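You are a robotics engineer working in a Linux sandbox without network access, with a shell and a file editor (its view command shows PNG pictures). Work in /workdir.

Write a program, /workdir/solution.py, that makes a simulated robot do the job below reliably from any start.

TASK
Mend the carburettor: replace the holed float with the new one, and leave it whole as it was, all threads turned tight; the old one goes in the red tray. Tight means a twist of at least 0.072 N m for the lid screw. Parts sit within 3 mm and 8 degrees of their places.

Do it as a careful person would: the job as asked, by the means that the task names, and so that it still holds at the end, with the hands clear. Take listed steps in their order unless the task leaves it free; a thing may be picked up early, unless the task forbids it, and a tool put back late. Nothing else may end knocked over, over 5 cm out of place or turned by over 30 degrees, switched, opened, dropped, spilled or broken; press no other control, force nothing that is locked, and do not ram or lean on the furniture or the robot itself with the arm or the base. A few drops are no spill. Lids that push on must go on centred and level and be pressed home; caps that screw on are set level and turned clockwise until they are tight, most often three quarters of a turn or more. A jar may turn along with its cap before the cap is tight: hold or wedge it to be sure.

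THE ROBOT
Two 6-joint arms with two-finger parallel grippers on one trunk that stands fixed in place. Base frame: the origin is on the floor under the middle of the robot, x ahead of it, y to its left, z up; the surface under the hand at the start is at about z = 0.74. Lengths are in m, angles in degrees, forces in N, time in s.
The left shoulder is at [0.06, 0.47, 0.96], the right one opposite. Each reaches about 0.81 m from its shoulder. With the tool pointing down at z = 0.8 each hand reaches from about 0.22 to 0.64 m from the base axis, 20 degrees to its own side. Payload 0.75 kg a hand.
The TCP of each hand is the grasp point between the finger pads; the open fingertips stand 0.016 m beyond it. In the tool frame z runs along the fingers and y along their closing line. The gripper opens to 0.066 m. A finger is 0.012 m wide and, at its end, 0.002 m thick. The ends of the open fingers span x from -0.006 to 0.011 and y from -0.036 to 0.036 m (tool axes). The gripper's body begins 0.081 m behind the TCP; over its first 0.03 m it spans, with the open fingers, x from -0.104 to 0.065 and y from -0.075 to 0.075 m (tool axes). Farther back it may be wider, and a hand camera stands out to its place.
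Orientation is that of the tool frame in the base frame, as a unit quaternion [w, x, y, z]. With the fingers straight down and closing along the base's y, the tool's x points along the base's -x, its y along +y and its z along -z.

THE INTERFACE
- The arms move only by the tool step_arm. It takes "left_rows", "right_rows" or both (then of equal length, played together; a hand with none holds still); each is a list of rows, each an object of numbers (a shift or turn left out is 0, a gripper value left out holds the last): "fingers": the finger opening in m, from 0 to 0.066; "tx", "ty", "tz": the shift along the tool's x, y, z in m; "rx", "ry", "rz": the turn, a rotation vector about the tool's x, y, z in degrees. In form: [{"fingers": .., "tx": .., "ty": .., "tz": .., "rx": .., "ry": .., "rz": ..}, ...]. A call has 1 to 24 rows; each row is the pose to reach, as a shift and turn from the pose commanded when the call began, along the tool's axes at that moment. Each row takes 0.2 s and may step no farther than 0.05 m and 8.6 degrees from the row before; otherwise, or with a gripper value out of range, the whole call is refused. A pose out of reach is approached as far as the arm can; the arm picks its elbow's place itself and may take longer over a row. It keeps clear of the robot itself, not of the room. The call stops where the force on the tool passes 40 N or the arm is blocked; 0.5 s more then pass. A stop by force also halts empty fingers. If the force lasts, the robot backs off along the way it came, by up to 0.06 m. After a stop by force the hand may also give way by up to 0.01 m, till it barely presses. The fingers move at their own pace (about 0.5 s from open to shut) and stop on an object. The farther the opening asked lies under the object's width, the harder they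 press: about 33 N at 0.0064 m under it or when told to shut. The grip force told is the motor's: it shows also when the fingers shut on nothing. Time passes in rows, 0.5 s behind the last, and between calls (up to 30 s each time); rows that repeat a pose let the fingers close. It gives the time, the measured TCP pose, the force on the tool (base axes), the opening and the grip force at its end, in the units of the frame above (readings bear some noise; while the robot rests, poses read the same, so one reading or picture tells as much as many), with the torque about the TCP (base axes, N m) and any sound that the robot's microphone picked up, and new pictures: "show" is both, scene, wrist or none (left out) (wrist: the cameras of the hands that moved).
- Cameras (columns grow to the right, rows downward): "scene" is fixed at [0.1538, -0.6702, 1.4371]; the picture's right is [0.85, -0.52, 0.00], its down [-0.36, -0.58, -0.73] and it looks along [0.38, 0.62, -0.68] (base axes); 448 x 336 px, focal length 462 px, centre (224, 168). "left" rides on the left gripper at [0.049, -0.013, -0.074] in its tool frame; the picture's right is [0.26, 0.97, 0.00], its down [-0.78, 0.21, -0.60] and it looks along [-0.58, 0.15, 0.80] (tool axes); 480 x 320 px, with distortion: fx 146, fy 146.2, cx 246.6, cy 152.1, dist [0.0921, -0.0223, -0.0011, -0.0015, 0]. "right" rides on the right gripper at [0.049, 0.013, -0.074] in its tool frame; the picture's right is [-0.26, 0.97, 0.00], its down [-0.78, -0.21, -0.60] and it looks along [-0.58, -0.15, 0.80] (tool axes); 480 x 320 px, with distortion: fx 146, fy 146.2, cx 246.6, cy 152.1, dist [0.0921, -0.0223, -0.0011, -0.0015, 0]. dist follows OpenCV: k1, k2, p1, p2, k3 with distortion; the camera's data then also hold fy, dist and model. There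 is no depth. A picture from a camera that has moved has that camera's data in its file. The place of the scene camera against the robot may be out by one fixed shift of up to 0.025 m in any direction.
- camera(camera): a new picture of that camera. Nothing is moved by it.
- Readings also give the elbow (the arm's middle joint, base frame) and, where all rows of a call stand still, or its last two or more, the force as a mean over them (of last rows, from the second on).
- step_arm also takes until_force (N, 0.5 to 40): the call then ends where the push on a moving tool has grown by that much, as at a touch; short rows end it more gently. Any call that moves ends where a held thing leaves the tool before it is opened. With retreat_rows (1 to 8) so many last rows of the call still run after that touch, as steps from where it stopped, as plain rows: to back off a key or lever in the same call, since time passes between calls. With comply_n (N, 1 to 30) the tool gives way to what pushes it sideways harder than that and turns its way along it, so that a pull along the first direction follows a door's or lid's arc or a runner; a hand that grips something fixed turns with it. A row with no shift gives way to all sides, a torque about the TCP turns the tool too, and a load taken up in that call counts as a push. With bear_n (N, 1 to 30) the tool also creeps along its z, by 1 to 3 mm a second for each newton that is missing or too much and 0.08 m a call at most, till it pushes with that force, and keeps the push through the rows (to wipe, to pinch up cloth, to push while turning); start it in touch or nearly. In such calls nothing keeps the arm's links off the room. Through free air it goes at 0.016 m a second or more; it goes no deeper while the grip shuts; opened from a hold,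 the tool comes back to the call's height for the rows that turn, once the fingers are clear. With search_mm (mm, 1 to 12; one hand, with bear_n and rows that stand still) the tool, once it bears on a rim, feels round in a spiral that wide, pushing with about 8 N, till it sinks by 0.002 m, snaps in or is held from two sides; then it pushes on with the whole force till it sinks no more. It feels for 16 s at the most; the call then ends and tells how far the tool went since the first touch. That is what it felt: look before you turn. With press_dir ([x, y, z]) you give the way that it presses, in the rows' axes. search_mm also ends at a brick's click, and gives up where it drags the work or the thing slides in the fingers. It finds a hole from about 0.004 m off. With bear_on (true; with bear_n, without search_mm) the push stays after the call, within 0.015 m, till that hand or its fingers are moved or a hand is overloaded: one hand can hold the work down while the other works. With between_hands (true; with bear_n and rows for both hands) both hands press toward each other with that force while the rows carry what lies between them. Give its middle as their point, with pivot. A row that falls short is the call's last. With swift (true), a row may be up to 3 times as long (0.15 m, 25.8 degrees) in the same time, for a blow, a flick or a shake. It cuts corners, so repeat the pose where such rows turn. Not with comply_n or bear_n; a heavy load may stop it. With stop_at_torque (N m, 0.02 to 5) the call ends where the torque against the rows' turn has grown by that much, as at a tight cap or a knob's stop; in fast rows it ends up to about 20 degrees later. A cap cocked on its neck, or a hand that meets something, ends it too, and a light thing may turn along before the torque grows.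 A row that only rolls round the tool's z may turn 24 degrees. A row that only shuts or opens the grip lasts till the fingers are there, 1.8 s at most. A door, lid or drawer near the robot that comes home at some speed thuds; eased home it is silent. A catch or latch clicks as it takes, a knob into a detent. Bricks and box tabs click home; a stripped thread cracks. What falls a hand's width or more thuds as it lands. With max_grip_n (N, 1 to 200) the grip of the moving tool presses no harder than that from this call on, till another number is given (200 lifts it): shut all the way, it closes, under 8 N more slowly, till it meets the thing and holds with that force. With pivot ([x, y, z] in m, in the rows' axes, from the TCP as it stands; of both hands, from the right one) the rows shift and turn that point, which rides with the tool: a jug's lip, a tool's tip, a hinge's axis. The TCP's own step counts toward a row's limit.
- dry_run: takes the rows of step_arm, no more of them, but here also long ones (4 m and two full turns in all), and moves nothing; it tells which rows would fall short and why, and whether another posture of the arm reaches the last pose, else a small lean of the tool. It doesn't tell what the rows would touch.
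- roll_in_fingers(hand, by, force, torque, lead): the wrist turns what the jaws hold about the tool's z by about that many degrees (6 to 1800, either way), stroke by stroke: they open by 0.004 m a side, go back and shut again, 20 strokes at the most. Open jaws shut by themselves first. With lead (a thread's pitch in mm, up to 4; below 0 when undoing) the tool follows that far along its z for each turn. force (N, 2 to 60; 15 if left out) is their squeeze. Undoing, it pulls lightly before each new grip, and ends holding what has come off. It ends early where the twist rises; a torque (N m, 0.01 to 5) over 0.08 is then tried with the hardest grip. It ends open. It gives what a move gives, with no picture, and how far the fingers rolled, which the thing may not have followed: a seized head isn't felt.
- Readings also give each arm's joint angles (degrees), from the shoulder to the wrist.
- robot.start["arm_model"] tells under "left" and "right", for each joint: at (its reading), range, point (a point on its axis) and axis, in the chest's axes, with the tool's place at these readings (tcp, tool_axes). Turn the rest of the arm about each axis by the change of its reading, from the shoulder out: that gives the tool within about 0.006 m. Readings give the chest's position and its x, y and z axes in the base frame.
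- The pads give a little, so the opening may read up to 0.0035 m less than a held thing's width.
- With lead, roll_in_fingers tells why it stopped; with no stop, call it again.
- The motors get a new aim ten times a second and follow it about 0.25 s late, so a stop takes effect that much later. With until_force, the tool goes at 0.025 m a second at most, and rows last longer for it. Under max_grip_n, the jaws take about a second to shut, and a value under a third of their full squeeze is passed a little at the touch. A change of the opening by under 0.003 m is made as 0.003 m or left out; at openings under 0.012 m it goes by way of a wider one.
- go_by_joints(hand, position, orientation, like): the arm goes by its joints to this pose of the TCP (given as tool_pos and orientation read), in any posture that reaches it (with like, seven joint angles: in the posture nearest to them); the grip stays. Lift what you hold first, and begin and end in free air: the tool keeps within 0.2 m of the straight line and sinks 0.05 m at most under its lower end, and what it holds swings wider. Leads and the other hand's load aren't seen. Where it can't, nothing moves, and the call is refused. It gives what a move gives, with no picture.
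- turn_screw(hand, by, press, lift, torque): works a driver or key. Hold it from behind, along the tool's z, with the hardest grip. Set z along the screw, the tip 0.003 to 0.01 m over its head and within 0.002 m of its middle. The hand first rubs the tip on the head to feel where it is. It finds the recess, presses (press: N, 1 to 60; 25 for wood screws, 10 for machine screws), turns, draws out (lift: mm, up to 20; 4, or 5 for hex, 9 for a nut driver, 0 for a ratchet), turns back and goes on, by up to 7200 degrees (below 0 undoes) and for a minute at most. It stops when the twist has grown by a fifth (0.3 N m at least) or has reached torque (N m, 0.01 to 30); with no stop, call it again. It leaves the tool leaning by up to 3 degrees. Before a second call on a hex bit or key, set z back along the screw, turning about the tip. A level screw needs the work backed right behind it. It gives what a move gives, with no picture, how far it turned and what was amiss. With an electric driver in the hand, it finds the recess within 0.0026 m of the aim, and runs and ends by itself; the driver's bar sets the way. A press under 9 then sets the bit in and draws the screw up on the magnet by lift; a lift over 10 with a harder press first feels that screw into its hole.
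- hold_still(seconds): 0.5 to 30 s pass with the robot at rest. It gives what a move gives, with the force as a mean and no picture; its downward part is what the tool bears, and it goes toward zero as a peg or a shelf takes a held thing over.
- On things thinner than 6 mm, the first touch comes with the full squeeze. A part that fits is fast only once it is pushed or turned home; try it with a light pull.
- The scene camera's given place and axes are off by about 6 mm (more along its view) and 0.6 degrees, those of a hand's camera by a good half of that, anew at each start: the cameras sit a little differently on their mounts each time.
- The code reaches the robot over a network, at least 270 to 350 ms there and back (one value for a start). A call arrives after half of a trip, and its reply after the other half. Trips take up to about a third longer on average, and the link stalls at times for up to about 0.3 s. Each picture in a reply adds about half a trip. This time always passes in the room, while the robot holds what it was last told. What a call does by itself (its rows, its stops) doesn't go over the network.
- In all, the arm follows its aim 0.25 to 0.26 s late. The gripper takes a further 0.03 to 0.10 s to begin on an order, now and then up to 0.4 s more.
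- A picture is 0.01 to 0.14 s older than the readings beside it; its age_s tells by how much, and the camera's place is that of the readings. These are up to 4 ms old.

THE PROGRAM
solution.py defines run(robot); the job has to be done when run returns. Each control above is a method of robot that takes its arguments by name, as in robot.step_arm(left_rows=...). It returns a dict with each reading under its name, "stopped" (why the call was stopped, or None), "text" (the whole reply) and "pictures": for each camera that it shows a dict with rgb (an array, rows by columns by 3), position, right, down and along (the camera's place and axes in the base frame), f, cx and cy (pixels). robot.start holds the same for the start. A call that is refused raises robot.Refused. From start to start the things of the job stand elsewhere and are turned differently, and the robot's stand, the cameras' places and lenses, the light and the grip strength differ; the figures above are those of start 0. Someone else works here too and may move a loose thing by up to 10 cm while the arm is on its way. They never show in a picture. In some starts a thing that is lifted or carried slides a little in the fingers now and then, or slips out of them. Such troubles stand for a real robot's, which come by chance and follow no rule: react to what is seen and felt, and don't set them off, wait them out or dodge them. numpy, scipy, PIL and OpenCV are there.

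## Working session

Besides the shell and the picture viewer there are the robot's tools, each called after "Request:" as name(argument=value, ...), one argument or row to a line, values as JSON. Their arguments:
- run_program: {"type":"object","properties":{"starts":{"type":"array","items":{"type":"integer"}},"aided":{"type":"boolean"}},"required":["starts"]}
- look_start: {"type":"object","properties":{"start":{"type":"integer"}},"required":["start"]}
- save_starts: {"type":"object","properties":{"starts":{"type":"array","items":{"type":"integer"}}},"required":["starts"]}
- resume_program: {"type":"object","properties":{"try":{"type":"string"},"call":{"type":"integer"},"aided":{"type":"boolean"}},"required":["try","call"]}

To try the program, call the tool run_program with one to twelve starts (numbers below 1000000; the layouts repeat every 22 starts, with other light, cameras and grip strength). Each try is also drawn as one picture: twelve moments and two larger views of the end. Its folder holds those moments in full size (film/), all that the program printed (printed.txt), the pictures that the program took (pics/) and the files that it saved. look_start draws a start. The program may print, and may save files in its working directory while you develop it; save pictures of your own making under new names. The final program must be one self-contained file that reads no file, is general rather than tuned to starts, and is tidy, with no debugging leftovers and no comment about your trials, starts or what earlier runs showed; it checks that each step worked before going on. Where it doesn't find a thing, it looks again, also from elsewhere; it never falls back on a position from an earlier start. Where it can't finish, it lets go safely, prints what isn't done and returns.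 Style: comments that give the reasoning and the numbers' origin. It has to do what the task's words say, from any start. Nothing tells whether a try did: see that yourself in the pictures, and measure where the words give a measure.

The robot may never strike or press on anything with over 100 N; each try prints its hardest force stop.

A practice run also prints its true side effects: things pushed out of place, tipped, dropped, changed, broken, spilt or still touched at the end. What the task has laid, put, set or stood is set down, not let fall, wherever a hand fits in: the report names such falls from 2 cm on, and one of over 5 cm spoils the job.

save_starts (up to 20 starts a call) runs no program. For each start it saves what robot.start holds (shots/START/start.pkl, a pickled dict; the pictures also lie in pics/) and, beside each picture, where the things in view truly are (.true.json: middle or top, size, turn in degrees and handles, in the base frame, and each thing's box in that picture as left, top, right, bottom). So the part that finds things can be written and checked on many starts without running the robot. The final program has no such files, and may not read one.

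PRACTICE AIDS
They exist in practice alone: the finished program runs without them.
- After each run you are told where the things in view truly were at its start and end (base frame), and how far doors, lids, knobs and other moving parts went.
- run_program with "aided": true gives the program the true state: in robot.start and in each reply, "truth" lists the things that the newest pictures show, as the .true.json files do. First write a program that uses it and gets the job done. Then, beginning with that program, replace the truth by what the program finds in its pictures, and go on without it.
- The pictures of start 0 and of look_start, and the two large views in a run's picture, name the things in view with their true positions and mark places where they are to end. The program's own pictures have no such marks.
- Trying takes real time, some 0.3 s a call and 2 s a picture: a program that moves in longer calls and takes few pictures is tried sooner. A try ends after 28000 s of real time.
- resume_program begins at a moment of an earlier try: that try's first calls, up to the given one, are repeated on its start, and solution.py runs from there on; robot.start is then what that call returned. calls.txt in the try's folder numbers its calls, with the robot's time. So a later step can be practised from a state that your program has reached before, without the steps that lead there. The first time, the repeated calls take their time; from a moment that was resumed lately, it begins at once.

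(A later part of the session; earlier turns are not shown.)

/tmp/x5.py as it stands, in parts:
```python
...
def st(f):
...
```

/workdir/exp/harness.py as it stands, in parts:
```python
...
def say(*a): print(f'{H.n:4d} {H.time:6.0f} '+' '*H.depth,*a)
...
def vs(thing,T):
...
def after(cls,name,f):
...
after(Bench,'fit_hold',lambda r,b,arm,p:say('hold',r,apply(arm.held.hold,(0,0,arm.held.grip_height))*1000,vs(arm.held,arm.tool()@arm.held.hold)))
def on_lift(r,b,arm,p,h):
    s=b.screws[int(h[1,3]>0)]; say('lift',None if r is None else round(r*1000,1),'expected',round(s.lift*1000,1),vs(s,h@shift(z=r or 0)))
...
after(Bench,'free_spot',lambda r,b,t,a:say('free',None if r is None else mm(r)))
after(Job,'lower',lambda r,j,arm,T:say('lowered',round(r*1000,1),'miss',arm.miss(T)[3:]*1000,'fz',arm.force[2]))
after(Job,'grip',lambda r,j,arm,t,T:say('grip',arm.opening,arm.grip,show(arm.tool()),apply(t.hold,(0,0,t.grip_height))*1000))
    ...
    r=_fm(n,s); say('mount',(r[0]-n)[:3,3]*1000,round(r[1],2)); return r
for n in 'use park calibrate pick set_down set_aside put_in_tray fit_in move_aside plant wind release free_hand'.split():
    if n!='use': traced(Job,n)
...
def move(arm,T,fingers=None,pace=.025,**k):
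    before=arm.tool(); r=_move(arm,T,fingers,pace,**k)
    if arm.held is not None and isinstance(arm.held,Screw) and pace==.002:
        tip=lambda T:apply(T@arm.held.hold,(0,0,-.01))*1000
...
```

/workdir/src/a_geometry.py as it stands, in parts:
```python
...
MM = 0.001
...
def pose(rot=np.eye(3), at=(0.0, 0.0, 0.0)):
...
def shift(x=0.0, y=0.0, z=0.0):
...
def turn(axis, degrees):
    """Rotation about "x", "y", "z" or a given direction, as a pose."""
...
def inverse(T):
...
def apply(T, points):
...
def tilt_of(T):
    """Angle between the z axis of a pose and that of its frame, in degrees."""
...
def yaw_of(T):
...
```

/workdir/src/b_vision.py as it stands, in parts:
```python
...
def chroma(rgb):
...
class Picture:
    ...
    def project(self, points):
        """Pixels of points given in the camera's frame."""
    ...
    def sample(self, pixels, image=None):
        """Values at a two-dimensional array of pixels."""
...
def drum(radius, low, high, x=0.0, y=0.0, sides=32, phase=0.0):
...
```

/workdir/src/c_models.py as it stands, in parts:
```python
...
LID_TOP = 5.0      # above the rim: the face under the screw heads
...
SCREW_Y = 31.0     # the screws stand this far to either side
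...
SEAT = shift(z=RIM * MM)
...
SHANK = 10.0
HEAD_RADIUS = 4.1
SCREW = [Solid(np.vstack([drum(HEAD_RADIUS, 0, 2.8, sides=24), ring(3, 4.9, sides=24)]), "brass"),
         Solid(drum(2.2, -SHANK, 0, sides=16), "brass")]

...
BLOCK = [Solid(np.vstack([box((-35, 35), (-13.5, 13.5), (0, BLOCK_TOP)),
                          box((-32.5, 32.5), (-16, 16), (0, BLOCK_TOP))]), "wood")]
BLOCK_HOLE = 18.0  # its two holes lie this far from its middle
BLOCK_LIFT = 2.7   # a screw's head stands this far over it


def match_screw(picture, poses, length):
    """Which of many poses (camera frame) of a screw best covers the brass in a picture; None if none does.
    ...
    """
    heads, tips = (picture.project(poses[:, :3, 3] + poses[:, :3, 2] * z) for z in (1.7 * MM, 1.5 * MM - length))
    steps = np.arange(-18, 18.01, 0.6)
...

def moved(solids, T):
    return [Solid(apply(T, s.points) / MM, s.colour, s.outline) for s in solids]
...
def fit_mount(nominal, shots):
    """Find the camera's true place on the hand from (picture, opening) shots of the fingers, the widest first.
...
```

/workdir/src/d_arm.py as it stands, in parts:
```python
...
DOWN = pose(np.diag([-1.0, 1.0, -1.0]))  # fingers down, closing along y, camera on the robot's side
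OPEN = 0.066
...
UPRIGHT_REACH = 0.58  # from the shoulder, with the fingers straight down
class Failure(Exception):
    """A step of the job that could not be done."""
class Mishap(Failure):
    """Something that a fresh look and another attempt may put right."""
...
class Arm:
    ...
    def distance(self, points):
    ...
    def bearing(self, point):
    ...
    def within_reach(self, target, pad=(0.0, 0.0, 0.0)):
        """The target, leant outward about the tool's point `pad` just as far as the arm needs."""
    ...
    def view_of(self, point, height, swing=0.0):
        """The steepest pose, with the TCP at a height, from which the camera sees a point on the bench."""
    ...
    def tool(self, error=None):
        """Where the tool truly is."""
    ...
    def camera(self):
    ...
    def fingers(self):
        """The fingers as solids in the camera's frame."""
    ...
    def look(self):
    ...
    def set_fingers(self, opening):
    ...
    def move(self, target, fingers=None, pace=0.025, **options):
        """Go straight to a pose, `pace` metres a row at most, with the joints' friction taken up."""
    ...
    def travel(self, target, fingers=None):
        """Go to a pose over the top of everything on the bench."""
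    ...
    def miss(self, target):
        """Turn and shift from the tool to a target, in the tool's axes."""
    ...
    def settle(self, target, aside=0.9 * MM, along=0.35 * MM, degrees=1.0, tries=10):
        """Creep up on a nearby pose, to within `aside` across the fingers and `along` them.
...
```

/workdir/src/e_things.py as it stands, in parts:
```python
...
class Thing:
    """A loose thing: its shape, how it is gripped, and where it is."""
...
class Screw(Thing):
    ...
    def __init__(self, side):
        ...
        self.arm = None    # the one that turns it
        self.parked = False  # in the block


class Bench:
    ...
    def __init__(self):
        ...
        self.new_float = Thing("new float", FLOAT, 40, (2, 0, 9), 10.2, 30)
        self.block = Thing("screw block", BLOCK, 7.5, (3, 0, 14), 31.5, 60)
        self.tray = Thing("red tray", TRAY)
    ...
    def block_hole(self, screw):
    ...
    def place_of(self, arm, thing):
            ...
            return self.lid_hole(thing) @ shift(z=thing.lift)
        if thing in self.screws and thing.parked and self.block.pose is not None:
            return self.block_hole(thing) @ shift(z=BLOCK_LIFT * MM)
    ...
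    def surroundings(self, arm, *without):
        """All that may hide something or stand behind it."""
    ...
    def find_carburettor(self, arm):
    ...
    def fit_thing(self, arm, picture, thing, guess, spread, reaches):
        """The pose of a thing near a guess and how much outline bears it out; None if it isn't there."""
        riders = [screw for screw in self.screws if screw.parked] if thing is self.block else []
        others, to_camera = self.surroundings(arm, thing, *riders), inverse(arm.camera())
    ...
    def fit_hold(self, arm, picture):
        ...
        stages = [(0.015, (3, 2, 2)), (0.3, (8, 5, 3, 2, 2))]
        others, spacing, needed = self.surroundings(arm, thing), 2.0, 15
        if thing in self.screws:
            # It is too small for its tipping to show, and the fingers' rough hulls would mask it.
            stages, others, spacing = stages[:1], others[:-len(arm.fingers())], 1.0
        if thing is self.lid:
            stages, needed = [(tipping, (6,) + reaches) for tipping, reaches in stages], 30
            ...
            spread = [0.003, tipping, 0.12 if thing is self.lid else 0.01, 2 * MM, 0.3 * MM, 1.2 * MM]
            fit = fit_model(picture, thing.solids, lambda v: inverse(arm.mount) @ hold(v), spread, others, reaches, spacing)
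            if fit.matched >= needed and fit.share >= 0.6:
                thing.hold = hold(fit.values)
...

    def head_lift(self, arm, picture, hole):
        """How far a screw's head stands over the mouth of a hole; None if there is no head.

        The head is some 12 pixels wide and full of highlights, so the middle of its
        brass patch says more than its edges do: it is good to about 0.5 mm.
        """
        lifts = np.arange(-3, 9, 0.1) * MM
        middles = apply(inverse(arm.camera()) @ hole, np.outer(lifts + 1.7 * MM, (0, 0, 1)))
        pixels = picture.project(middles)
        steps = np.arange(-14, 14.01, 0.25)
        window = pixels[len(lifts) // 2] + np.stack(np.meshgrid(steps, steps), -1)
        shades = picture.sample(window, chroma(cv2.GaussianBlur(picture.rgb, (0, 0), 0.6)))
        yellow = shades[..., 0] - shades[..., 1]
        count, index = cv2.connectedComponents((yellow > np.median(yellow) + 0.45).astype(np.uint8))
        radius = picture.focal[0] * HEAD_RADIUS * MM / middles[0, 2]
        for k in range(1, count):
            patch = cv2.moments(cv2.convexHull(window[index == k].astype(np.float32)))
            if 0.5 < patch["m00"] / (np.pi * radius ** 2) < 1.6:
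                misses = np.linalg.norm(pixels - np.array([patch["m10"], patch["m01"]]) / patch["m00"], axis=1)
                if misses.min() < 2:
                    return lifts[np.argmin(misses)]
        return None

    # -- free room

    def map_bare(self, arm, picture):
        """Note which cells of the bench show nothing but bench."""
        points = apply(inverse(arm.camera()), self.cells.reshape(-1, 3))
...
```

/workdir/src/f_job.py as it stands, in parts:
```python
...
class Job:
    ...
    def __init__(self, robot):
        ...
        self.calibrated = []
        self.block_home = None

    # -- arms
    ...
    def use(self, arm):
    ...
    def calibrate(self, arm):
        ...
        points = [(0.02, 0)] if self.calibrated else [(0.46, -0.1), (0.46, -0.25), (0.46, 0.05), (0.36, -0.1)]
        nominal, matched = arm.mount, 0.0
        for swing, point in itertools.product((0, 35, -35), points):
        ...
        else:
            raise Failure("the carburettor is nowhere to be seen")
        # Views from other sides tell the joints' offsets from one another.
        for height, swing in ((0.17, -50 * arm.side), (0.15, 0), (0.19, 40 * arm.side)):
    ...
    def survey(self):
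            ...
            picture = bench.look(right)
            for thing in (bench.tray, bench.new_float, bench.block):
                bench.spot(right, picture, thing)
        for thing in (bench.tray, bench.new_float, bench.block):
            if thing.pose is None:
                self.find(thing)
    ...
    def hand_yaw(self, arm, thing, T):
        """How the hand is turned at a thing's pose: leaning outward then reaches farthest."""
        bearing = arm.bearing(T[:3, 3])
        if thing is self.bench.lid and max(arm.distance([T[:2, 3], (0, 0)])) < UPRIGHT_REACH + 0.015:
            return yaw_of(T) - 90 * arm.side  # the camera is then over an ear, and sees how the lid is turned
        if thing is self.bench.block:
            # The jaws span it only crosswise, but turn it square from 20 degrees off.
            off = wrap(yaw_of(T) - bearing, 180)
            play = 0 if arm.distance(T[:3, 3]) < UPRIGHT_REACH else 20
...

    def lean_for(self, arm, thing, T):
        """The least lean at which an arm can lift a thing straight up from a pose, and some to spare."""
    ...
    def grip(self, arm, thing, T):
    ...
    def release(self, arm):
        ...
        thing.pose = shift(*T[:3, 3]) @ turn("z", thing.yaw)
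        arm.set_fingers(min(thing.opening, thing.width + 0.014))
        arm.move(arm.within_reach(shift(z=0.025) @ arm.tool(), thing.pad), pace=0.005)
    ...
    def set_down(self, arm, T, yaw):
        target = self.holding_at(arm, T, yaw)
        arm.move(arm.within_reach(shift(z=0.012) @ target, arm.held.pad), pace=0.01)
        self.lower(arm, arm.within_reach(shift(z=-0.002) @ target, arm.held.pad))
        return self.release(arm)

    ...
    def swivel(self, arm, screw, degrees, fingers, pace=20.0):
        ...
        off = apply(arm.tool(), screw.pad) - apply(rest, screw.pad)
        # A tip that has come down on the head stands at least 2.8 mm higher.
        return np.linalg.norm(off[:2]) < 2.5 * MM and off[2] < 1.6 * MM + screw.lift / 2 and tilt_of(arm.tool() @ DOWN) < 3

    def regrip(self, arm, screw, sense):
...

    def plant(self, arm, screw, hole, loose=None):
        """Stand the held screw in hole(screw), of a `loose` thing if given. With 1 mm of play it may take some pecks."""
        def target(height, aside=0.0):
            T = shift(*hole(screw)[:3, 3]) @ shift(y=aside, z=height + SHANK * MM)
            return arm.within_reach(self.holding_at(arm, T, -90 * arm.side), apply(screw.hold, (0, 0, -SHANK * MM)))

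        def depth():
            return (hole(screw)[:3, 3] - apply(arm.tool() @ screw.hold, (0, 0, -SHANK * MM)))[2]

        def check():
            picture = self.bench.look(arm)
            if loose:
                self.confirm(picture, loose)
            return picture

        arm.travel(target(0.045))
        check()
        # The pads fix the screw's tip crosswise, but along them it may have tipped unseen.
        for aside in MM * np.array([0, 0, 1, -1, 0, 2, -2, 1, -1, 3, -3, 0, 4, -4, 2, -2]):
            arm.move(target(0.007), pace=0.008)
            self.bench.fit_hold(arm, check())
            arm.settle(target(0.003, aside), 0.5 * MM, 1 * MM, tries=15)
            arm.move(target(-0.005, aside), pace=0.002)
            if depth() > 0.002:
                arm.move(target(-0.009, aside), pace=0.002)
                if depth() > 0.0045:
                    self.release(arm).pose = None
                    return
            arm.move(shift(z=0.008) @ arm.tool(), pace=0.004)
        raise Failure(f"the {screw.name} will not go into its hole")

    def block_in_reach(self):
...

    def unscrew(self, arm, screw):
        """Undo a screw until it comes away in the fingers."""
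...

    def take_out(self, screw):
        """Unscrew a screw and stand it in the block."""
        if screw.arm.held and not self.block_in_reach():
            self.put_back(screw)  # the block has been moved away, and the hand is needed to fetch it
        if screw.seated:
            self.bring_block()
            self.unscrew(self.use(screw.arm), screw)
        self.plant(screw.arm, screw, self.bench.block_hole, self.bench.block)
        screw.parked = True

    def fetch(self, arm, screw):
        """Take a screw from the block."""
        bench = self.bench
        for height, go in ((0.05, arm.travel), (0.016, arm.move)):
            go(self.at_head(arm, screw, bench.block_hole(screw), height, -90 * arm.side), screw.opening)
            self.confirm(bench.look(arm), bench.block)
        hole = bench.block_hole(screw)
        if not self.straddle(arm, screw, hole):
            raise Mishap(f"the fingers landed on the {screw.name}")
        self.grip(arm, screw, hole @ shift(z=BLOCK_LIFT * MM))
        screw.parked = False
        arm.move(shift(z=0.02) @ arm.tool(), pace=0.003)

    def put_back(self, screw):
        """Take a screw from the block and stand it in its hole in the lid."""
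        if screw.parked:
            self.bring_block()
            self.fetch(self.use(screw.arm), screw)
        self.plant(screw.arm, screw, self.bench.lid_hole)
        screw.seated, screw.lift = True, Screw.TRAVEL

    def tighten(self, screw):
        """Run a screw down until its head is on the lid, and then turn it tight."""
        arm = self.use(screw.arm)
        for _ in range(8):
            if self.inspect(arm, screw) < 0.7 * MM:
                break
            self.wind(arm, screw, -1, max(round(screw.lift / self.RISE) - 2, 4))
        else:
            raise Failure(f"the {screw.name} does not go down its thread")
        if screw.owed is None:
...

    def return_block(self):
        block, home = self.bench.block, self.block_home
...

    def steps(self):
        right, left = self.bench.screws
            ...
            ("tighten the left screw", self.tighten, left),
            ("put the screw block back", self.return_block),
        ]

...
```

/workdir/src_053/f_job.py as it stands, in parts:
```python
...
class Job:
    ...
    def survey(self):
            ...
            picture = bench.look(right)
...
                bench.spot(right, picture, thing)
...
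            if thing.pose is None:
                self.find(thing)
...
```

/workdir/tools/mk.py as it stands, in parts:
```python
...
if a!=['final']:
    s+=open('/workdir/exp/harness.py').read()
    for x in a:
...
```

View /workdir/view/a.png

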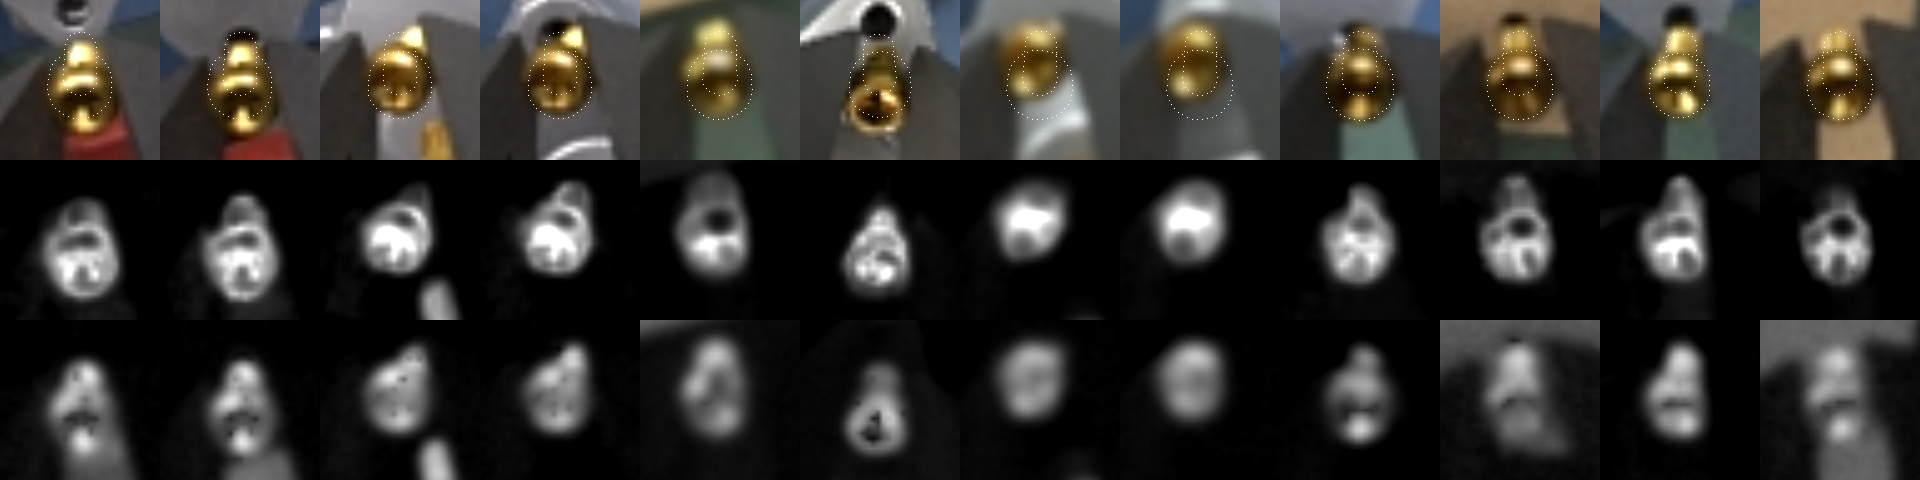

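```bash
cd /workdir; ./py - <<'E'
from ed import *
M='src/c_models.py'
between(M,"    yellow = -picture.sample(window, chroma","    scale = picture.focal[0] * MM / poses",'''    hue = -picture.sample(window, chroma(cv2.GaussianBlur(picture.rgb, (0, 0), 0.6)))[..., 1]
    shine = picture.sample(window) @ (0, 1, -1)  # highlights are pale in hue, but much more green than blue
    brass = np.clip(np.maximum((hue - np.median(hue) - 0.45) / 0.15, (shine - np.median(shine) - 38) / 12), -1, 1).ravel()
''')
E
time ./py /tmp/x5.py | cut -c1-150
```

```text
048_start1 0120 z 84 [ 1.9 -0.2 12. ] (-4, 4) 0.81 (array([-0.3, -1. , -0.7]), 0) 0.0078
048_start1 0122 z 40 [ 1.7 -0.2 12. ] (-2, 8) 0.88 (array([-0.1, -0.5, -1. ]), 1) 0.0078
048_start1 0258 z 81 [ 1.7 -0.3 12.9] (0, 8) 0.79 (array([-1.3, -0.3, -0.6]), 0) 0.0078
048_start1 0260 z 45 [ 1.9 -0.3 12.9] (0, 2) 0.57 (array([-1.9, -0.4, -1.1]), 0) 0.0078
048_start18 0105 z 77 [ 3.1 -0.5 11.9] (-4, 2) 0.69 (array([ 0.3, -1.3, -1.3]), 1) 0.0079
048_start18 0107 z 35 [ 2.9 -0.5 11.9] (-2, 2) 0.58 (array([-0.4, -1.5, -0.7]), 2) 0.0079
048_start18 0322 z 72 [ 1.  -0.5 12.5] (-4, 4) 0.7 (array([ 0.9, -1. , -0.9]), 0) 0.0077
048_start18 0324 z 34 [ 1.  -0.5 12.5] (-2, 4) 0.67 (array([ 0.2, -1.4, -1.6]), 2) 0.0077
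048_start18 0335 z 36 [ 0.7 -0.5 12.7] (-4, 6) 0.71 (array([ 0.6, -1.5, -1.4]), 2) 0.0077
048_start18 0352 z 38 [ 1.1 -0.5 12.4] (-4, 4) 0.72 (array([ 0.2, -1.3, -1.6]), 2) 0.0077
048_start18 0371 z 41 [ 0.8 -0.5 12.6] (-4, 6) 0.71 (array([ 0.7, -1.4, -2.1]), 1) 0.0077
048_start18 0627 z 138 [ 4.6 -0.5 11. ] (-6, 4) 0.75 (array([ 1.2, -0.6,  0.4]), 1) 0.0077
048_start18 0629 z 100 [ 4.4 -0.5 11. ] (-6, 8) 0.85 (array([ 1. , -1. ,  0.4]), 1) 0.0077
048_start18 0654 z 142 [ 4.3 -0.5 11.2] (-2, 2) 0.81 (array([ 0.6, -0.6,  1. ]), 2) 0.0079
048_start18 0656 z 94 [ 4.7 -0.3 11.2] (-2, 2) 0.88 (array([ 0.2, -1.9,  0.9]), 1) 0.0079
048_start44 0095 z 80 [ 3.1 -0.  11.5] (0, 0) 0.33 (array([ 0.7, -0.3, -0.2]), 0) 0.0078
048_start44 0097 z 43 [ 2.9 -0.1 11.5] (2, 2) 0.43 (array([ 1. , -0.7,  0.2]), 1) 0.0078
048_start44 0249 z 83 [ 3.1 -0.2 11. ] (-4, 4) 0.7 (array([ 1. , -1.2,  0.5]), 1) 0.0078
048_start44 0251 z 44 [ 3.1 -0.3 11. ] (-2, 2) 0.62 (array([ 1.7, -0.9,  1.2]), 1) 0.0078
048_start44 0258 z 42 [ 3.  -0.2 10.8] (-2, 6) 0.61 (array([ 1.4, -1. , -0.2]), 1) 0.0078
048_start44 0480 z 137 [ 3.9  0.  10.7] (0, 4) 0.73 (array([ 0. , -0.6,  0.3]), 0) 0.0078
048_start44 0482 z 99 [ 3.6 -0.  10.7] (0, 2) 0.74 (array([ 0.5, -0.3,  0.8]), 0) 0.0078
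048_start44 0515 z 137 [ 2.9 -0.3 10.9] (0, 2) 0.78 (array([-0.2, -0.4,  1.1]), 1) 0.0078
048_start44 0517 z 99 [ 3.1 -0.  10.9] (0, 0) 0.82 (array([-0.6, -0.4,  0.3]), 1) 0.0078
052_start1 0104 z 88 [ 3.4 -0.  11.9] (0, 4) 0.83 (array([-0.7, -0. , -0.3]), 0) 0.0078
052_start1 0106 z 44 [ 3.2 -0.  11.9] (0, 8) 0.85 (array([-1. , -1.1, -0.5]), 1) 0.0078
052_start1 0205 z 76 [ 0.8 -0.  11. ] (0, 6) 0.78 (array([-1.3, -1.5,  0.9]), 0) 0.0078
052_start1 0207 z 38 [ 1.3 -0.3 11. ] (0, 2) 0.8 (array([-1.3, -1.8,  0.2]), 0) 0.0078
052_start1 0380 z 115 [ 3.1 -0.2 11.6] (-2, 6) 0.91 (array([ 0.1, -0.5, -0. ]), 2) 0.0076
052_start1 0382 z 94 [ 3.1 -0.2 11.6] (-4, 8) 0.9 (array([-0. , -1.1,  0.4]), 1) 0.0076
052_start1 0401 z 137 [ 3.1  0.  11.1] (-8, -6) 0.9 (array([ 0.3, -1.2,  0.4]), 14) 0.008
052_start1 0403 z 95 [ 2.8  0.  11.1] (-8, 2) 0.89 (array([-0.1, -1.4,  0. ]), 14) 0.008
052_start19 0138 z 91 [ 2.9 -0.5 10.8] (0, 2) 0.42 (array([ 0.3, -0.5, -1.4]), 2) 0.0078
052_start19 0140 z 43 [ 2.9 -0.3 10.8] (0, 4) 0.39 (array([ 0.4, -0.1, -1.8]), 1) 0.0078
052_start19 0265 z 83 [ 4.   0.2 10.7] (0, -4) 0.62 (array([-0.8,  0.1,  0.3]), 1) 0.0078
052_start19 0267 z 42 [ 4.3  0.  10.7] (0, -4) 0.34 (array([-0.4,  0.1, -1.4]), 1) 0.0078
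052_start19 0393 z 134 [ 2.5  0.  10.6] (-4, -2) 0.76 (array([-0.3,  0.7,  0.1]), 5) 0.0078
052_start19 0395 z 97 [ 2.7  0.  10.6] (-4, -2) 0.79 (array([ 0. ,  0.5, -0.1]), 5) 0.0078
052_start19 0415 z 126 [ 6.  -0.3 10.5] (-2, -14) 0.74 (array([-1.5, -3.8,  3. ]), 15) 0.0078
052_start19 0417 z 91 [ 5.8 -0.1 10.5] (2, -10) 0.77 (array([ 0.3, -1.3,  0.8]), 15) 0.0078
052_start7 0101 z 83 [ 3.2 -0.3 10.9] (0, 0) 0.74 (array([-0.3, -0.6, -0.7]), 1) 0.008
052_start7 0103 z 44 [ 2.7 -0.2 10.9] (0, 4) 0.65 (array([-0.2, -1. ,  0.1]), 1) 0.008
052_start7 0220 z 82 [-0.6 -0.1 10.7] (0, 4) 0.77 (array([-0.1, -0.7,  0. ]), 1) 0.008
052_start7 0222 z 43 [-0.3 -0.3 10.7] (0, -2) 0.56 (array([-0.9, -0.7,  0.3]), 1) 0.008
052_start7 0394 z 142 [ 4.8 -0.  10.7] (-2, 2) 0.68 (array([ 0.3, -0.2, -0.1]), 1) 0.008
052_start7 0396 z 96 [ 4.5 -0.2 10.7] (-2, -2) 0.79 (array([0.4, 0.4, 0.7]), 2) 0.008
052_start7 0415 z 92 [ 4.6  0.  10.7] (-2, -2) 0.74 (array([0.2, 0.2, 0.5]), 3) 0.008
052_start7 0434 z 98 [ 4.8 -0.2 10.5] (-2, -2) 0.77 (array([0.1, 0.2, 0.4]), 2) 0.008
052_start7 0467 z 137 [ 5.  -0.3 10.4] (0, 2) 0.83 (array([-0.1, -0.6,  1.4]), 2) 0.008
052_start7 0469 z 97 [ 5.2 -0.3 10.4] (-2, 4) 0.86 (array([-0.6, -1.1,  1.2]), 1) 0.008
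real	0m24.549s
user	0m37.788s
sys	0m2.283s
```

```bash
cd /workdir; ./py - <<'E'
from ed import *
M='src/c_models.py'
sub(M,"(1.7 * MM, 1.5 * MM - length)","(1.7 * MM, -length)")
E
cat > /tmp/x7.py <<'E'
exec(open('/tmp/x5.py').read().split('def fit_held')[0])
import re
res=[]
for d in sorted(glob.glob('/workdir/runs/05[0-3]*')+glob.glob('/workdir/runs/04[89]*')):
    L=open(d+'/printed.txt').read().split('\n'); row=[]
    for l in L:
        m=re.match(r'\s*(\d+)\s+\d+\s+lift (\S+) expected (\S+) (\w+) screw',l)
        if not m: continue
        n=int(m[1]); f=f'{d}/p{n:04d}.st'
        if not os.path.exists(f): continue
        try: b,arm,p,truth,origin=st(f)
        except Exception: continue
        hole=SEAT@shift(y=(1 if m[4]=='left' else -1)*SCREW_Y*MM,z=LID_TOP*MM)
        g=[(x,z) for x in MM*np.arange(-1.5,1.6,.25) for z in MM*np.arange(-3,9,.2)]
        c=np.array([hole@shift(x=x,z=z) for x,z in g])
        i,q=match_screw(p,inverse(arm.camera())@c,0.)
        ts=[t for t in truth if t['name']=='lid screw' and 'centre' in t and origin is not None and np.linalg.norm((np.array(t['centre'])-origin-hole[:3,3])[:2])<.005]
        row.append(f"{m[2]}/{g[i][1]*1000:.1f}({q:.1f})[{(ts[0]['foot_top_z'][1]-.74-.069-.005)*1000:.0f}]" if ts else f"{m[2]}/{g[i][1]*1000:.1f}({q:.1f})[-]")
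    print(os.path.basename(d),' '.join(row[:16]))
E
time ./py /tmp/x7.py
```

```text
048_start1 -0.6/-0.6(0.9)[-0] -0.5/-0.6(0.9)[-0] -0.4/-0.4(0.9)[-0] 1.6/1.6(0.9)[2] 3.2/3.4(0.9)[4] 0.6/0.0(0.8)[-0] 0.2/0.0(0.9)[-0] 0.3/0.0(0.9)[-0] 2.7/2.6(0.9)[2] 3.7/3.8(0.9)[3] 4.3/4.2(0.9)[3] 4.3/4.2(0.9)[4] 4.6/4.6(0.9)[4] 4.2/4.2(0.9)[4] 4.3/4.2(0.9)[4]
048_start18 -0.3/-0.8(0.9)[-0] 1.4/1.2(0.9)[2] 1.7/1.6(0.9)[2] 2.6/2.6(0.9)[4] 0.6/0.4(0.8)[-0] 0.8/0.8(0.8)[-0] 0.1/0.2(0.7)[-0] 0.4/0.4(0.8)[-0] 0.3/0.2(0.7)[-0] 0.2/0.0(0.7)[-0] 0.3/0.2(0.8)[-0] 0.7/0.4(0.7)[-0] 2.8/2.4(0.9)[2] 4.0/4.2(0.8)[3] 4.0/3.8(0.9)[3] 4.2/4.0(0.9)[3]
048_start2 
048_start44 0.0/0.4(0.8)[-0] 1.9/2.0(0.6)[2] 4.0/4.8(0.8)[4] 0.7/1.0(0.8)[-0] 0.4/0.6(0.7)[-0] 1.1/1.4(0.8)[1] 1.6/1.4(0.8)[1] 3.9/4.0(0.9)[3] 3.8/3.8(0.7)[4] 3.9/4.2(0.8)[4] 3.4/4.0(0.9)[4] 4.0/4.0(0.8)[4] 3.6/3.8(0.9)[4] 4.0/4.4(0.9)[4] 3.6/4.2(0.8)[4] 3.6/3.8(0.8)[4]
049_start0 0.0/-0.2(0.7)[-0] -0.1/-0.6(0.8)[-0] -0.4/-0.4(0.9)[-0] 0.0/0.0(0.8)[-0] 0.0/0.0(0.7)[-0] 0.3/0.4(0.6)[-0] 0.4/0.4(0.6)[-0] 0.7/0.6(0.6)[-0]
049_start1 -0.4/-0.6(0.9)[-0] -0.7/-1.0(0.9)[-0] -0.6/-0.6(0.9)[-0] -0.8/-1.0(0.9)[-0] 0.4/-0.2(0.8)[-0] 0.4/0.2(0.8)[-0] 0.4/0.4(0.8)[-0] 0.2/0.2(0.8)[-0]
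049_start18 -0.3/-0.8(0.9)[-0] -0.4/-0.6(0.9)[-0] -0.7/-0.8(0.9)[-0] -0.2/-0.6(0.9)[-0] 0.6/0.8(0.8)[-0] 0.1/0.2(0.7)[-0] 0.7/0.8(0.7)[-0] 0.7/0.4(0.7)[-0]
049_start44 0.1/-0.2(0.9)[-0] -0.1/-0.2(0.9)[-0] -0.1/-0.4(0.9)[-0] -0.1/-0.2(0.8)[-0] 0.1/0.2(0.7)[-0] 0.0/0.2(0.7)[-0] 0.7/0.6(0.7)[-0] 0.3/0.4(0.6)[-0]
050_start1 0.5/0.4(0.8)[-0]
050_start18 0.5/0.6(0.8)[-0]
051_start1 
051_start44 
052_start1 -1.0/-0.8(0.9)[-0] -0.1/-0.2(0.9)[1] 1.8/1.8(0.9)[2] 0.2/-0.2(0.8)[-0] 2.2/2.0(0.9)[2]
052_start19 0.0/-0.6(0.8)[-0] 1.3/0.8(0.6)[2] -0.9/-0.8(0.8)[-0] 0.9/0.4(0.9)[2] 2.3/2.2(0.9)[3] 3.0/3.2(0.5)[4] 0.8/0.2(0.6)[1] 0.5/0.2(0.5)[-0] -0.2/-0.6(0.7)[-0] 0.2/0.0(0.6)[-0] -0.4/-1.2(0.1)[-0] 2.9/2.8(0.9)[4] 2.3/2.2(1.0)[3] 0.1/0.0(0.9)[1] -1.0/-1.2(0.8)[-0]
052_start2 
052_start7 -0.1/-0.4(0.9)[-0] 2.0/1.8(0.9)[2] -0.3/-0.2(0.7)[-0] -0.2/-0.4(0.6)[-0] 0.5/0.4(0.8)[1] 2.8/2.8(0.9)[4] 4.2/4.2(0.9)[4] 0.1/0.0(0.9)[-0] 0.1/-0.2(0.8)[-0] -0.3/-0.6(0.9)[-0] 0.0/-0.4(0.9)[-0] 3.6/3.8(0.9)[4] 0.2/0.0(0.8)[-0] -0.2/-0.4(0.8)[-0] -0.3/-0.2(0.8)[-0]
053_start15 -0.1/0.0(0.9)[-0] 1.9/2.0(0.9)[2] 4.0/4.2(0.9)[4] 0.5/0.4(0.8)[-0] 1.9/2.0(0.9)[2] 4.2/4.2(0.9)[4] 3.4/3.6(0.9)[4] None/5.8(-1.0)[-] None/4.2(-1.0)[-] None/7.0(-1.0)[-] 6.1/7.2(0.9)[6] None/6.2(-1.0)[-] None/3.2(-1.0)[-] None/4.8(-1.0)[-]
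053_start2 -1.1/-0.8(0.3)[-0] -0.7/-0.6(0.4)[-0] -0.8/-0.8(0.3)[-0] -0.8/-0.6(0.3)[-0] -0.8/-0.6(0.3)[-0] -1.0/-0.8(0.4)[-0] -0.7/-0.8(0.2)[-0] -0.8/-0.8(0.4)[-0] -1.5/-1.2(0.2)[-0] -0.8/-0.6(0.3)[-0] -0.8/-0.8(0.3)[-0] -0.2/0.0(0.6)[-0] -0.6/-0.6(0.3)[-0] -0.8/-0.8(0.5)[-0] -0.9/-0.8(0.5)[-0] 0.5/0.6(0.5)[-0]
053_start4 -0.2/-0.4(0.8)[-0] 2.1/2.0(0.8)[2] 3.8/4.0(0.8)[4] 0.4/0.4(0.8)[-0] 0.8/0.4(0.7)[1] 3.4/3.4(0.8)[3] 3.8/4.0(0.8)[4] 2.8/2.8(0.9)[4] 4.1/4.4(0.7)[4] None/-2.4(-1.0)[-] None/3.2(-1.0)[-] None/-2.6(-1.0)[-] None/6.4(-1.0)[-] None/-2.8(-1.0)[-] None/2.0(-1.0)[-] None/4.0(-1.0)[-]
053_start9 0.1/-0.6(0.9)[-0] 0.1/0.0(0.9)[-0] -0.6/-0.6(1.0)[-0] 0.0/-1.0(1.0)[-0] -0.4/-0.6(1.0)[-0] 0.4/-0.8(1.0)[-0] -0.9/-1.8(1.0)[-0] -0.2/-1.0(1.0)[-0] 0.6/-0.4(1.0)[-0] -0.6/-1.2(1.0)[-0] -0.4/-1.4(0.9)[-0] 0.0/-0.8(1.0)[-0] -0.2/-0.8(1.0)[-0] 0.8/0.0(1.0)[-0] 0.0/-0.6(1.0)[-0] 1.0/0.4(0.9)[-0]
real	1m0.476s
user	1m24.384s
sys	0m6.425s
```

```bash
cd /workdir; cat > /tmp/e5.py <<'E'
from ed import *
A='src/d_arm.py'; J='src/f_job.py'; T='src/e_things.py'; M='src/c_models.py'; H='exp/harness.py'
between(M,"def match_screw(","def moved(",'''def match_screw(picture, camera, poses, length):
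    """The one of many nearby poses at which a screw best covers the brass in a picture; None if none does.

    A screw is some 12 pixels wide and full of highlights, so its patch says more than its edges do.
    The head shows as a disc, and the `length` of shank that is in sight as a bar with round ends.
    """
    seen = inverse(camera) @ np.array(poses)
    heads, tips = (picture.project(seen[:, :3, 3] + seen[:, :3, 2] * z) for z in (1.7 * MM, -length))
    steps = np.arange(-18, 18.01, 0.6)
    window = heads.mean(0) + np.stack(np.meshgrid(steps, steps), -1)
    hue = -picture.sample(window, chroma(cv2.GaussianBlur(picture.rgb, (0, 0), 0.6)))[..., 1]
    shine = picture.sample(window) @ (0, 1, -1)  # highlights are pale in hue, but still far more green than blue
    brass = np.maximum((hue - np.median(hue) - 0.45) / 0.15, (shine - np.median(shine) - 38) / 12)
    scale = picture.focal[0] * MM / seen[:, 2, 3].mean()
    offsets, bars = window.reshape(-1, 2) - heads[:, None], (tips - heads)[:, None]
    shares = np.clip((offsets * bars).sum(2) / np.maximum((bars ** 2).sum(2), 1e-6), 0, 1)
    inside = np.maximum(HEAD_RADIUS * scale - np.linalg.norm(offsets, axis=2),
                        SHANK_RADIUS * scale - np.linalg.norm(offsets - shares[..., None] * bars, axis=2))
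    scores = np.clip(inside + 0.5, 0, 1) @ np.clip(brass, -1, 1).ravel()
    return poses[np.argmax(scores)] if scores.max() > 0 else None


''')
sub(M,"HEAD_RADIUS = 4.1\n","SHANK_RADIUS = 2.0\nHEAD_RADIUS = 4.1\n")
sub(M,"drum(2.2, -SHANK","drum(SHANK_RADIUS, -SHANK")
sub(M,"BLOCK_LIFT = 2.7 ","BLOCK_LIFT = 2.2 ")
between(T,"    def head_lift(","    # -- free room",'''    def head_lift(self, arm, picture, hole):
        """How far a screw's head stands over the mouth of a hole, to about 0.5 mm; None if there is no head."""
        poses = [hole @ shift(x=x, z=z) for x in MM * np.arange(-1.5, 1.6, 0.3) for z in MM * np.arange(-3, 9, 0.2)]
        T = match_screw(picture, arm.camera(), poses, 0.0)
        return None if T is None else T[2, 3] - hole[2, 3]

    def spot_screw(self, arm, picture, screw):
        """Find a parked screw within 6 mm of where it should stand; returns whether it is there."""
        for reach in (6 * MM, 1 * MM):
            steps = np.linspace(-reach, reach, 15)
            T = match_screw(picture, arm.camera(), [shift(x, y) @ screw.pose for x in steps for y in steps],
                            MM * (BLOCK_LIFT if screw.in_block else SHANK))
            if T is None:
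                return False
            screw.pose = T
        return True

    def fit_screw_hold(self, arm, picture):
        """Measure how far the held screw has slid and tipped along the pads."""
        screw = arm.held
        head = shift(*apply(screw.hold, (0, 0, 1.7 * MM)))
        holds = [shift(x=x) @ head @ turn("y", tipping) @ inverse(head) @ screw.hold
                 for x in MM * np.arange(-4, 4.1, 0.25) for tipping in range(-20, 21, 2)]
        hold = match_screw(picture, arm.mount, holds, SHANK * MM)
        screw.hold = screw.hold if hold is None else hold

''')
sub(T,"        self.parked = False  # in the block\n","        self.in_block = False\n")
sub(T,"thing in self.screws and thing.parked and","thing in self.screws and thing.in_block and")
sub(T,"if screw.parked] if","if screw.in_block] if")
sub(T,'''        others, spacing, needed = self.surroundings(arm, thing), 2.0, 15
        if thing in self.screws:
            # It is too small for its tipping to show, and the fingers' rough hulls would mask it.
            stages, others, spacing = stages[:1], others[:-len(arm.fingers())], 1.0
''','''        others, needed = self.surroundings(arm, thing), 15
''')
sub(T,"spread, others, reaches, spacing)\n            if fit.matched >= needed","spread, others, reaches, 2.0)\n            if fit.matched >= needed")
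sub(T,'Thing("screw block", BLOCK, 7.5, (3, 0, 14), 31.5, 60)','Thing("screw block", BLOCK)')
# job
sub(J,"        self.block_home = None\n","")
between(J,"        nominal, matched = arm.mount, 0.0","        else:\n            raise Failure(\"the carburettor is nowhere",'''        nominal, best = arm.mount, 0.0
        for tries, (swing, point) in enumerate(itertools.product((0, 35, -35, 15, -15), points)):
            arm.travel(arm.view_of(point, 0.22, swing))
            if best < 0.65:
                shots = []
                for opening in (OPEN, 0.042, 0.02):
                    arm.set_fingers(opening)
                    shots.append((arm.look(), arm.opening))
                mount, matched = fit_mount(nominal, shots)
                if matched > best:
                    arm.mount, best = mount, matched
            # A true fit explains two thirds of the fingers' outline or more, unless the light is very poor.
            if best > 0.62 - 0.06 * tries and self.bench.find_carburettor(arm):
                break
''')
sub(J,'''        for thing in (bench.tray, bench.new_float, bench.block):
            if thing.pose is None:
                self.find(thing)
''','''        for thing in (bench.tray, bench.new_float):
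            if thing.pose is None:
                self.find(thing)
''')
between(J,"        bearing = arm.bearing(T[:3, 3])\n","    def lean_for",'''        if thing in self.bench.screws:
            return -90 * arm.side
        if thing is self.bench.lid and max(arm.distance([T[:2, 3], (0, 0)])) < UPRIGHT_REACH + 0.015:
            return yaw_of(T) - 90 * arm.side  # the camera is then over an ear, and sees how the lid is turned
        return arm.bearing(T[:3, 3])

''')
sub(J,'''        if thing is self.bench.block:
            yaw = 180 * round(yaw / 180)
''','')
sub(J,"arm.set_fingers(min(thing.opening, thing.width + 0.014))","arm.set_fingers(thing.width + 0.014)")
sub(J,'''        arm.move(arm.within_reach(shift(z=0.012) @ target, arm.held.pad), pace=0.01)
''','''        arm.move(arm.within_reach(shift(z=0.012) @ target, arm.held.pad), pace=0.01)
        self.bench.look(arm)
''')
sub(J,'''        # A tip that has come down on the head stands at least 2.8 mm higher.
        return np.linalg.norm(off[:2]) < 2.5 * MM and off[2] < 1.6 * MM + screw.lift / 2 and tilt_of(arm.tool() @ DOWN) < 3
''','''        aside, lean = np.linalg.norm(off[:2]), tilt_of(arm.tool() @ DOWN) - tilt_of(rest @ DOWN)
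        # A tip that has come down on the head stands at least 2.8 mm higher, but a centred one clears it.
        return aside < 2.5 * MM and lean < 3 and off[2] < (4 * MM if aside < 1.3 * MM else 1.6 * MM + screw.lift / 2)
''')
between(J,"    def plant(","    def unscrew(",'''    def plant(self, arm, screw, hole, loose=None):
        """Stand the held screw in hole(screw), of a `loose` thing if given. With 1 mm of play it may take some pecks."""
        def tip():
            return apply(screw.hold, (0, 0, -SHANK * MM))

        def target(height, aside=0.0):
            T = shift(*hole(screw)[:3, 3]) @ shift(y=aside, z=height + SHANK * MM)
            return arm.within_reach(self.holding_at(arm, T, -90 * arm.side), tip())

        def check():
            picture = self.bench.look(arm)
            if loose:
                self.confirm(picture, loose)
            self.bench.fit_screw_hold(arm, picture)

        arm.travel(target(0.045))
        check()
        # The pads fix the screw's tip crosswise. Along them it lies nearly in the line of sight, and is less sure.
        for aside in MM * np.array([0, 0, 1, -1, 0, 2, -2, 1, -1, 3, -3, 0, 4, -4, 2, -2]):
            arm.move(target(0.007), pace=0.008)
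            check()
            arm.settle(target(0.003, aside), 0.5 * MM, 1 * MM, tries=15)
            arm.move(target(-0.005, aside), pace=0.002, touching=True)
            depth = hole(screw)[2, 3] - apply(arm.tool(), tip())[2]
            if depth > 0.002 and self.lower(arm, target(-0.006, aside)) < 1.5 * MM:
                self.release(arm).pose = None
                return
            arm.move(shift(z=0.008) @ arm.tool(), pace=0.004)
        raise Failure(f"the {screw.name} will not go into its hole")

''')
between(J,"    def take_out(","    def tighten(",'''    def take_out(self, screw):
        """Unscrew a screw and stand it in the block; on its flat tip on the bench if the block is too far off."""
        bench, arm = self.bench, self.use(screw.arm)
        if not arm.held:
            self.unscrew(arm, screw)
        if bench.block.pose is not None and arm.distance(bench.block_hole(screw)[:3, 3]) < UPRIGHT_REACH + 0.015:
            self.plant(arm, screw, bench.block_hole, bench.block)
            screw.in_block = True
        else:
            self.set_aside(arm, [arm])

    def fetch(self, arm, screw):
        """Pick up a parked screw. The pads would cock it if they closed more than 2 mm off its middle."""
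        bench = self.bench

        def target(height):
            return self.at_head(arm, screw, screw.pose, height - 0.003, -90 * arm.side)  # tips 1.3 mm under the head

        def find(picture):
            if not bench.spot_screw(arm, picture, screw):
                raise Mishap(f"the {screw.name} is not where it was stood")

        screw.pose = bench.place_of(arm, screw)
        for height, go in ((0.05, arm.travel), (0.016, arm.move)):
            go(target(height), 0.02)
            picture = bench.look(arm)
            if screw.in_block:
                self.confirm(picture, bench.block)
                screw.pose = bench.place_of(arm, screw)
        find(picture)
        arm.settle(target(0.01), 1.0 * MM, 3 * MM)
        arm.move(target(0), pace=0.003)
        for _ in range(5):
            find(bench.look(arm))
            if np.all(np.abs(arm.miss(target(0))[3:]) < MM * np.array([2, 0.7, 1.5])):
                break
            arm.settle(target(0), 0.5 * MM, 0.8 * MM, tries=6)
        self.grip(arm, screw, screw.pose)
        screw.in_block = False
        arm.move(arm.within_reach(shift(z=0.02) @ arm.tool(), screw.pad), pace=0.003)

    def put_back(self, screw):
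        """Stand a parked screw in its hole in the lid."""
        arm = self.use(screw.arm)
        if screw.in_block or screw.pose is not None:
            self.fetch(arm, screw)
        if arm.held:
            self.plant(arm, screw, self.bench.lid_hole)
        screw.seated = True
        self.inspect(arm, screw)

''')
between(J,"    def return_block(","    def steps(","")
sub(J,'''            ("put the screw block back", self.return_block),\n''','')
# harness
sub(H,"def on_lift(","""after(Bench,'fit_screw_hold',lambda r,b,arm,p:say('hold',apply(arm.held.hold,(0,0,.0017))*1000,'tip',round(np.degrees(np.arcsin(arm.held.hold[0,2]))),vs(arm.held,arm.tool()@arm.held.hold)))
after(Bench,'spot_screw',lambda r,b,arm,p,s:say('screw',r,apply(inverse(arm.tool())@s.pose,(0,0,.0017))*1000,vs(s,s.pose)))
def on_lift(""")
sub(H,"plant wind release","plant fetch wind release")
sub(H,"after(Job,'lower',lambda r,j,arm,T:say(","after(Job,'lower',lambda r,j,arm,T:say(")
sub(H,"isinstance(arm.held,Screw) and pace==.002:","isinstance(arm.held,Screw) and pace==.002 and arm.held.hold is not None:")
E
./py /tmp/e5.py; cat > exp/cyc.py <<'E'
_steps=Job.steps
def steps(j):
    s=_steps(j); right,left=j.bench.screws
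    extra=[]
    for k in range(CYC):
        for sc in (left,right): extra+=[('cycle back',j.put_back,sc),('cycle out',j.quick_out,sc)]
    return s[:3]+extra+s[3:]
def quick_out(j,sc):
    arm=j.use(sc.arm)
    if not arm.held:
        for _ in range(4):
            if j.draw_out(arm,sc): break
    j.take_out(sc)
Job.steps=steps; Job.quick_out=quick_out
E
python tools/mk.py CYC=2 cyc; sed -n '/def fit_hold/,/def check_lid/p' src/e_things.py; ./py - <<'E'
exec(open('/tmp/x5.py').read().split('def fit_held')[0])
import time
for d,n in (('052_start1',372),('052_start1',394),('052_start19',407),('052_start7',457)):
    b,arm,p,truth,origin=st(f'/workdir/runs/{d}/p{n:04d}.st')
    for s in b.screws: s.in_block=s.parked
    s=min([s for s in b.screws if s.parked],key=lambda s:np.linalg.norm((b.block_hole(s)-arm.tool())[:2,3]))
    s.pose=b.place_of(arm,s); a=s.pose[:3,3]*1000; t=time.time()
    print(b.spot_screw(arm,p,s),a,s.pose[:3,3]*1000,[((np.array(t['centre'])-origin)*1000,t['tilt']) for t in truth if t['name']=='lid screw' and 'centre' in t],time.time()-t)
for d,n in (('052_start1',382),('052_start1',403),('052_start19',417),('052_start7',396),('048_start44',95)):
    b,arm,p,truth,origin=st(f'/workdir/runs/{d}/p{n:04d}.st'); t=time.time()
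    b.fit_screw_hold(arm,p); print(apply(arm.held.hold,(0,0,.0017))*1000,np.degrees(np.arcsin(arm.held.hold[0,2])),time.time()-t)
E
```

```text
    def fit_hold(self, arm, picture):
        """Measure how the held thing sits in the fingers. The pads leave it free to slide and to tip between them."""
        thing = arm.held
        about = shift(*thing.pad)
        # Tipping and sliding along the line of sight look much alike, so it counts
        # as upright as it was picked up unless that leaves the outline unexplained.
        stages = [(0.015, (3, 2, 2)), (0.3, (8, 5, 3, 2, 2))]
        others, needed = self.surroundings(arm, thing), 15
        if thing is self.lid:
            stages, needed = [(tipping, (6,) + reaches) for tipping, reaches in stages], 30

        def hold(v):
            return about @ small_move(v) @ inverse(about) @ thing.hold

        for tipping, reaches in stages:
            spread = [0.003, tipping, 0.12 if thing is self.lid else 0.01, 2 * MM, 0.3 * MM, 1.2 * MM]
            fit = fit_model(picture, thing.solids, lambda v: inverse(arm.mount) @ hold(v), spread, others, reaches, 2.0)
            if fit.matched >= needed and fit.share >= 0.6:
                thing.hold = hold(fit.values)
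                return True
        return False

    def check_lid(self, arm):
True [   0.8 -180.3   13.8] [   0.9 -180.6   13.8] [(array([   3., -180.,   11.]), 0), (array([  -3., -144.,   11.]), 0)] 0.14761996269226074
True [  -2.8 -144.1   13.5] [  -2.5 -144.1   13.5] [(array([  -1., -143.,   12.]), 0)] 0.11672806739807129
True [-130.2  -17.1   13.9] [-128.3  -19.5   13.9] [(array([ 0., 31., 70.]), 0), (array([-129.,  -18.,   12.]), 19)] 0.11651754379272461
True [ 41.3 -89.8  14.6] [ 41.9 -90.7  14.6] [(array([ 42., -90.,  12.]), 0)] 0.11521363258361816
[ 3.   0.  11.6] -4.4400647646573494 0.2646293640136719
[ 2.8  0.  11.1] 6.067128240086043 0.1796567440032959
[ 6.1  0.  10.5] 14.189545895765704 0.17770600318908691
[ 4.8  0.  10.7] 5.734953547635239 0.17472100257873535
[ 2.9  0.  11.5] 2.188942076316512 0.17676281929016113
```

```bash
cd /workdir; ./py - <<'E'
from ed import *
J='src/f_job.py'
sub(J,"screw.pose, height - 0.003, -90 * arm.side)  # tips 1.3 mm under the head","screw.pose, height - 0.0026, -90 * arm.side)")
sub(J,'''        """Pick up a parked screw. The pads would cock it if they closed more than 2 mm off its middle."""
''','''        """Pick up a parked screw, with the fingertips 1 mm under its head.

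        It would be cocked if they closed off its middle, or touched the light block and dragged it along.
        """
''')
sub(J,"self.lower(arm, target(-0.006, aside)) < 1.5 * MM:","self.lower(arm, target(-0.003 if loose else -0.006, aside)) < 1.5 * MM:")
E
python tools/mk.py CYC=2 cyc
```

```text
(no output)
```

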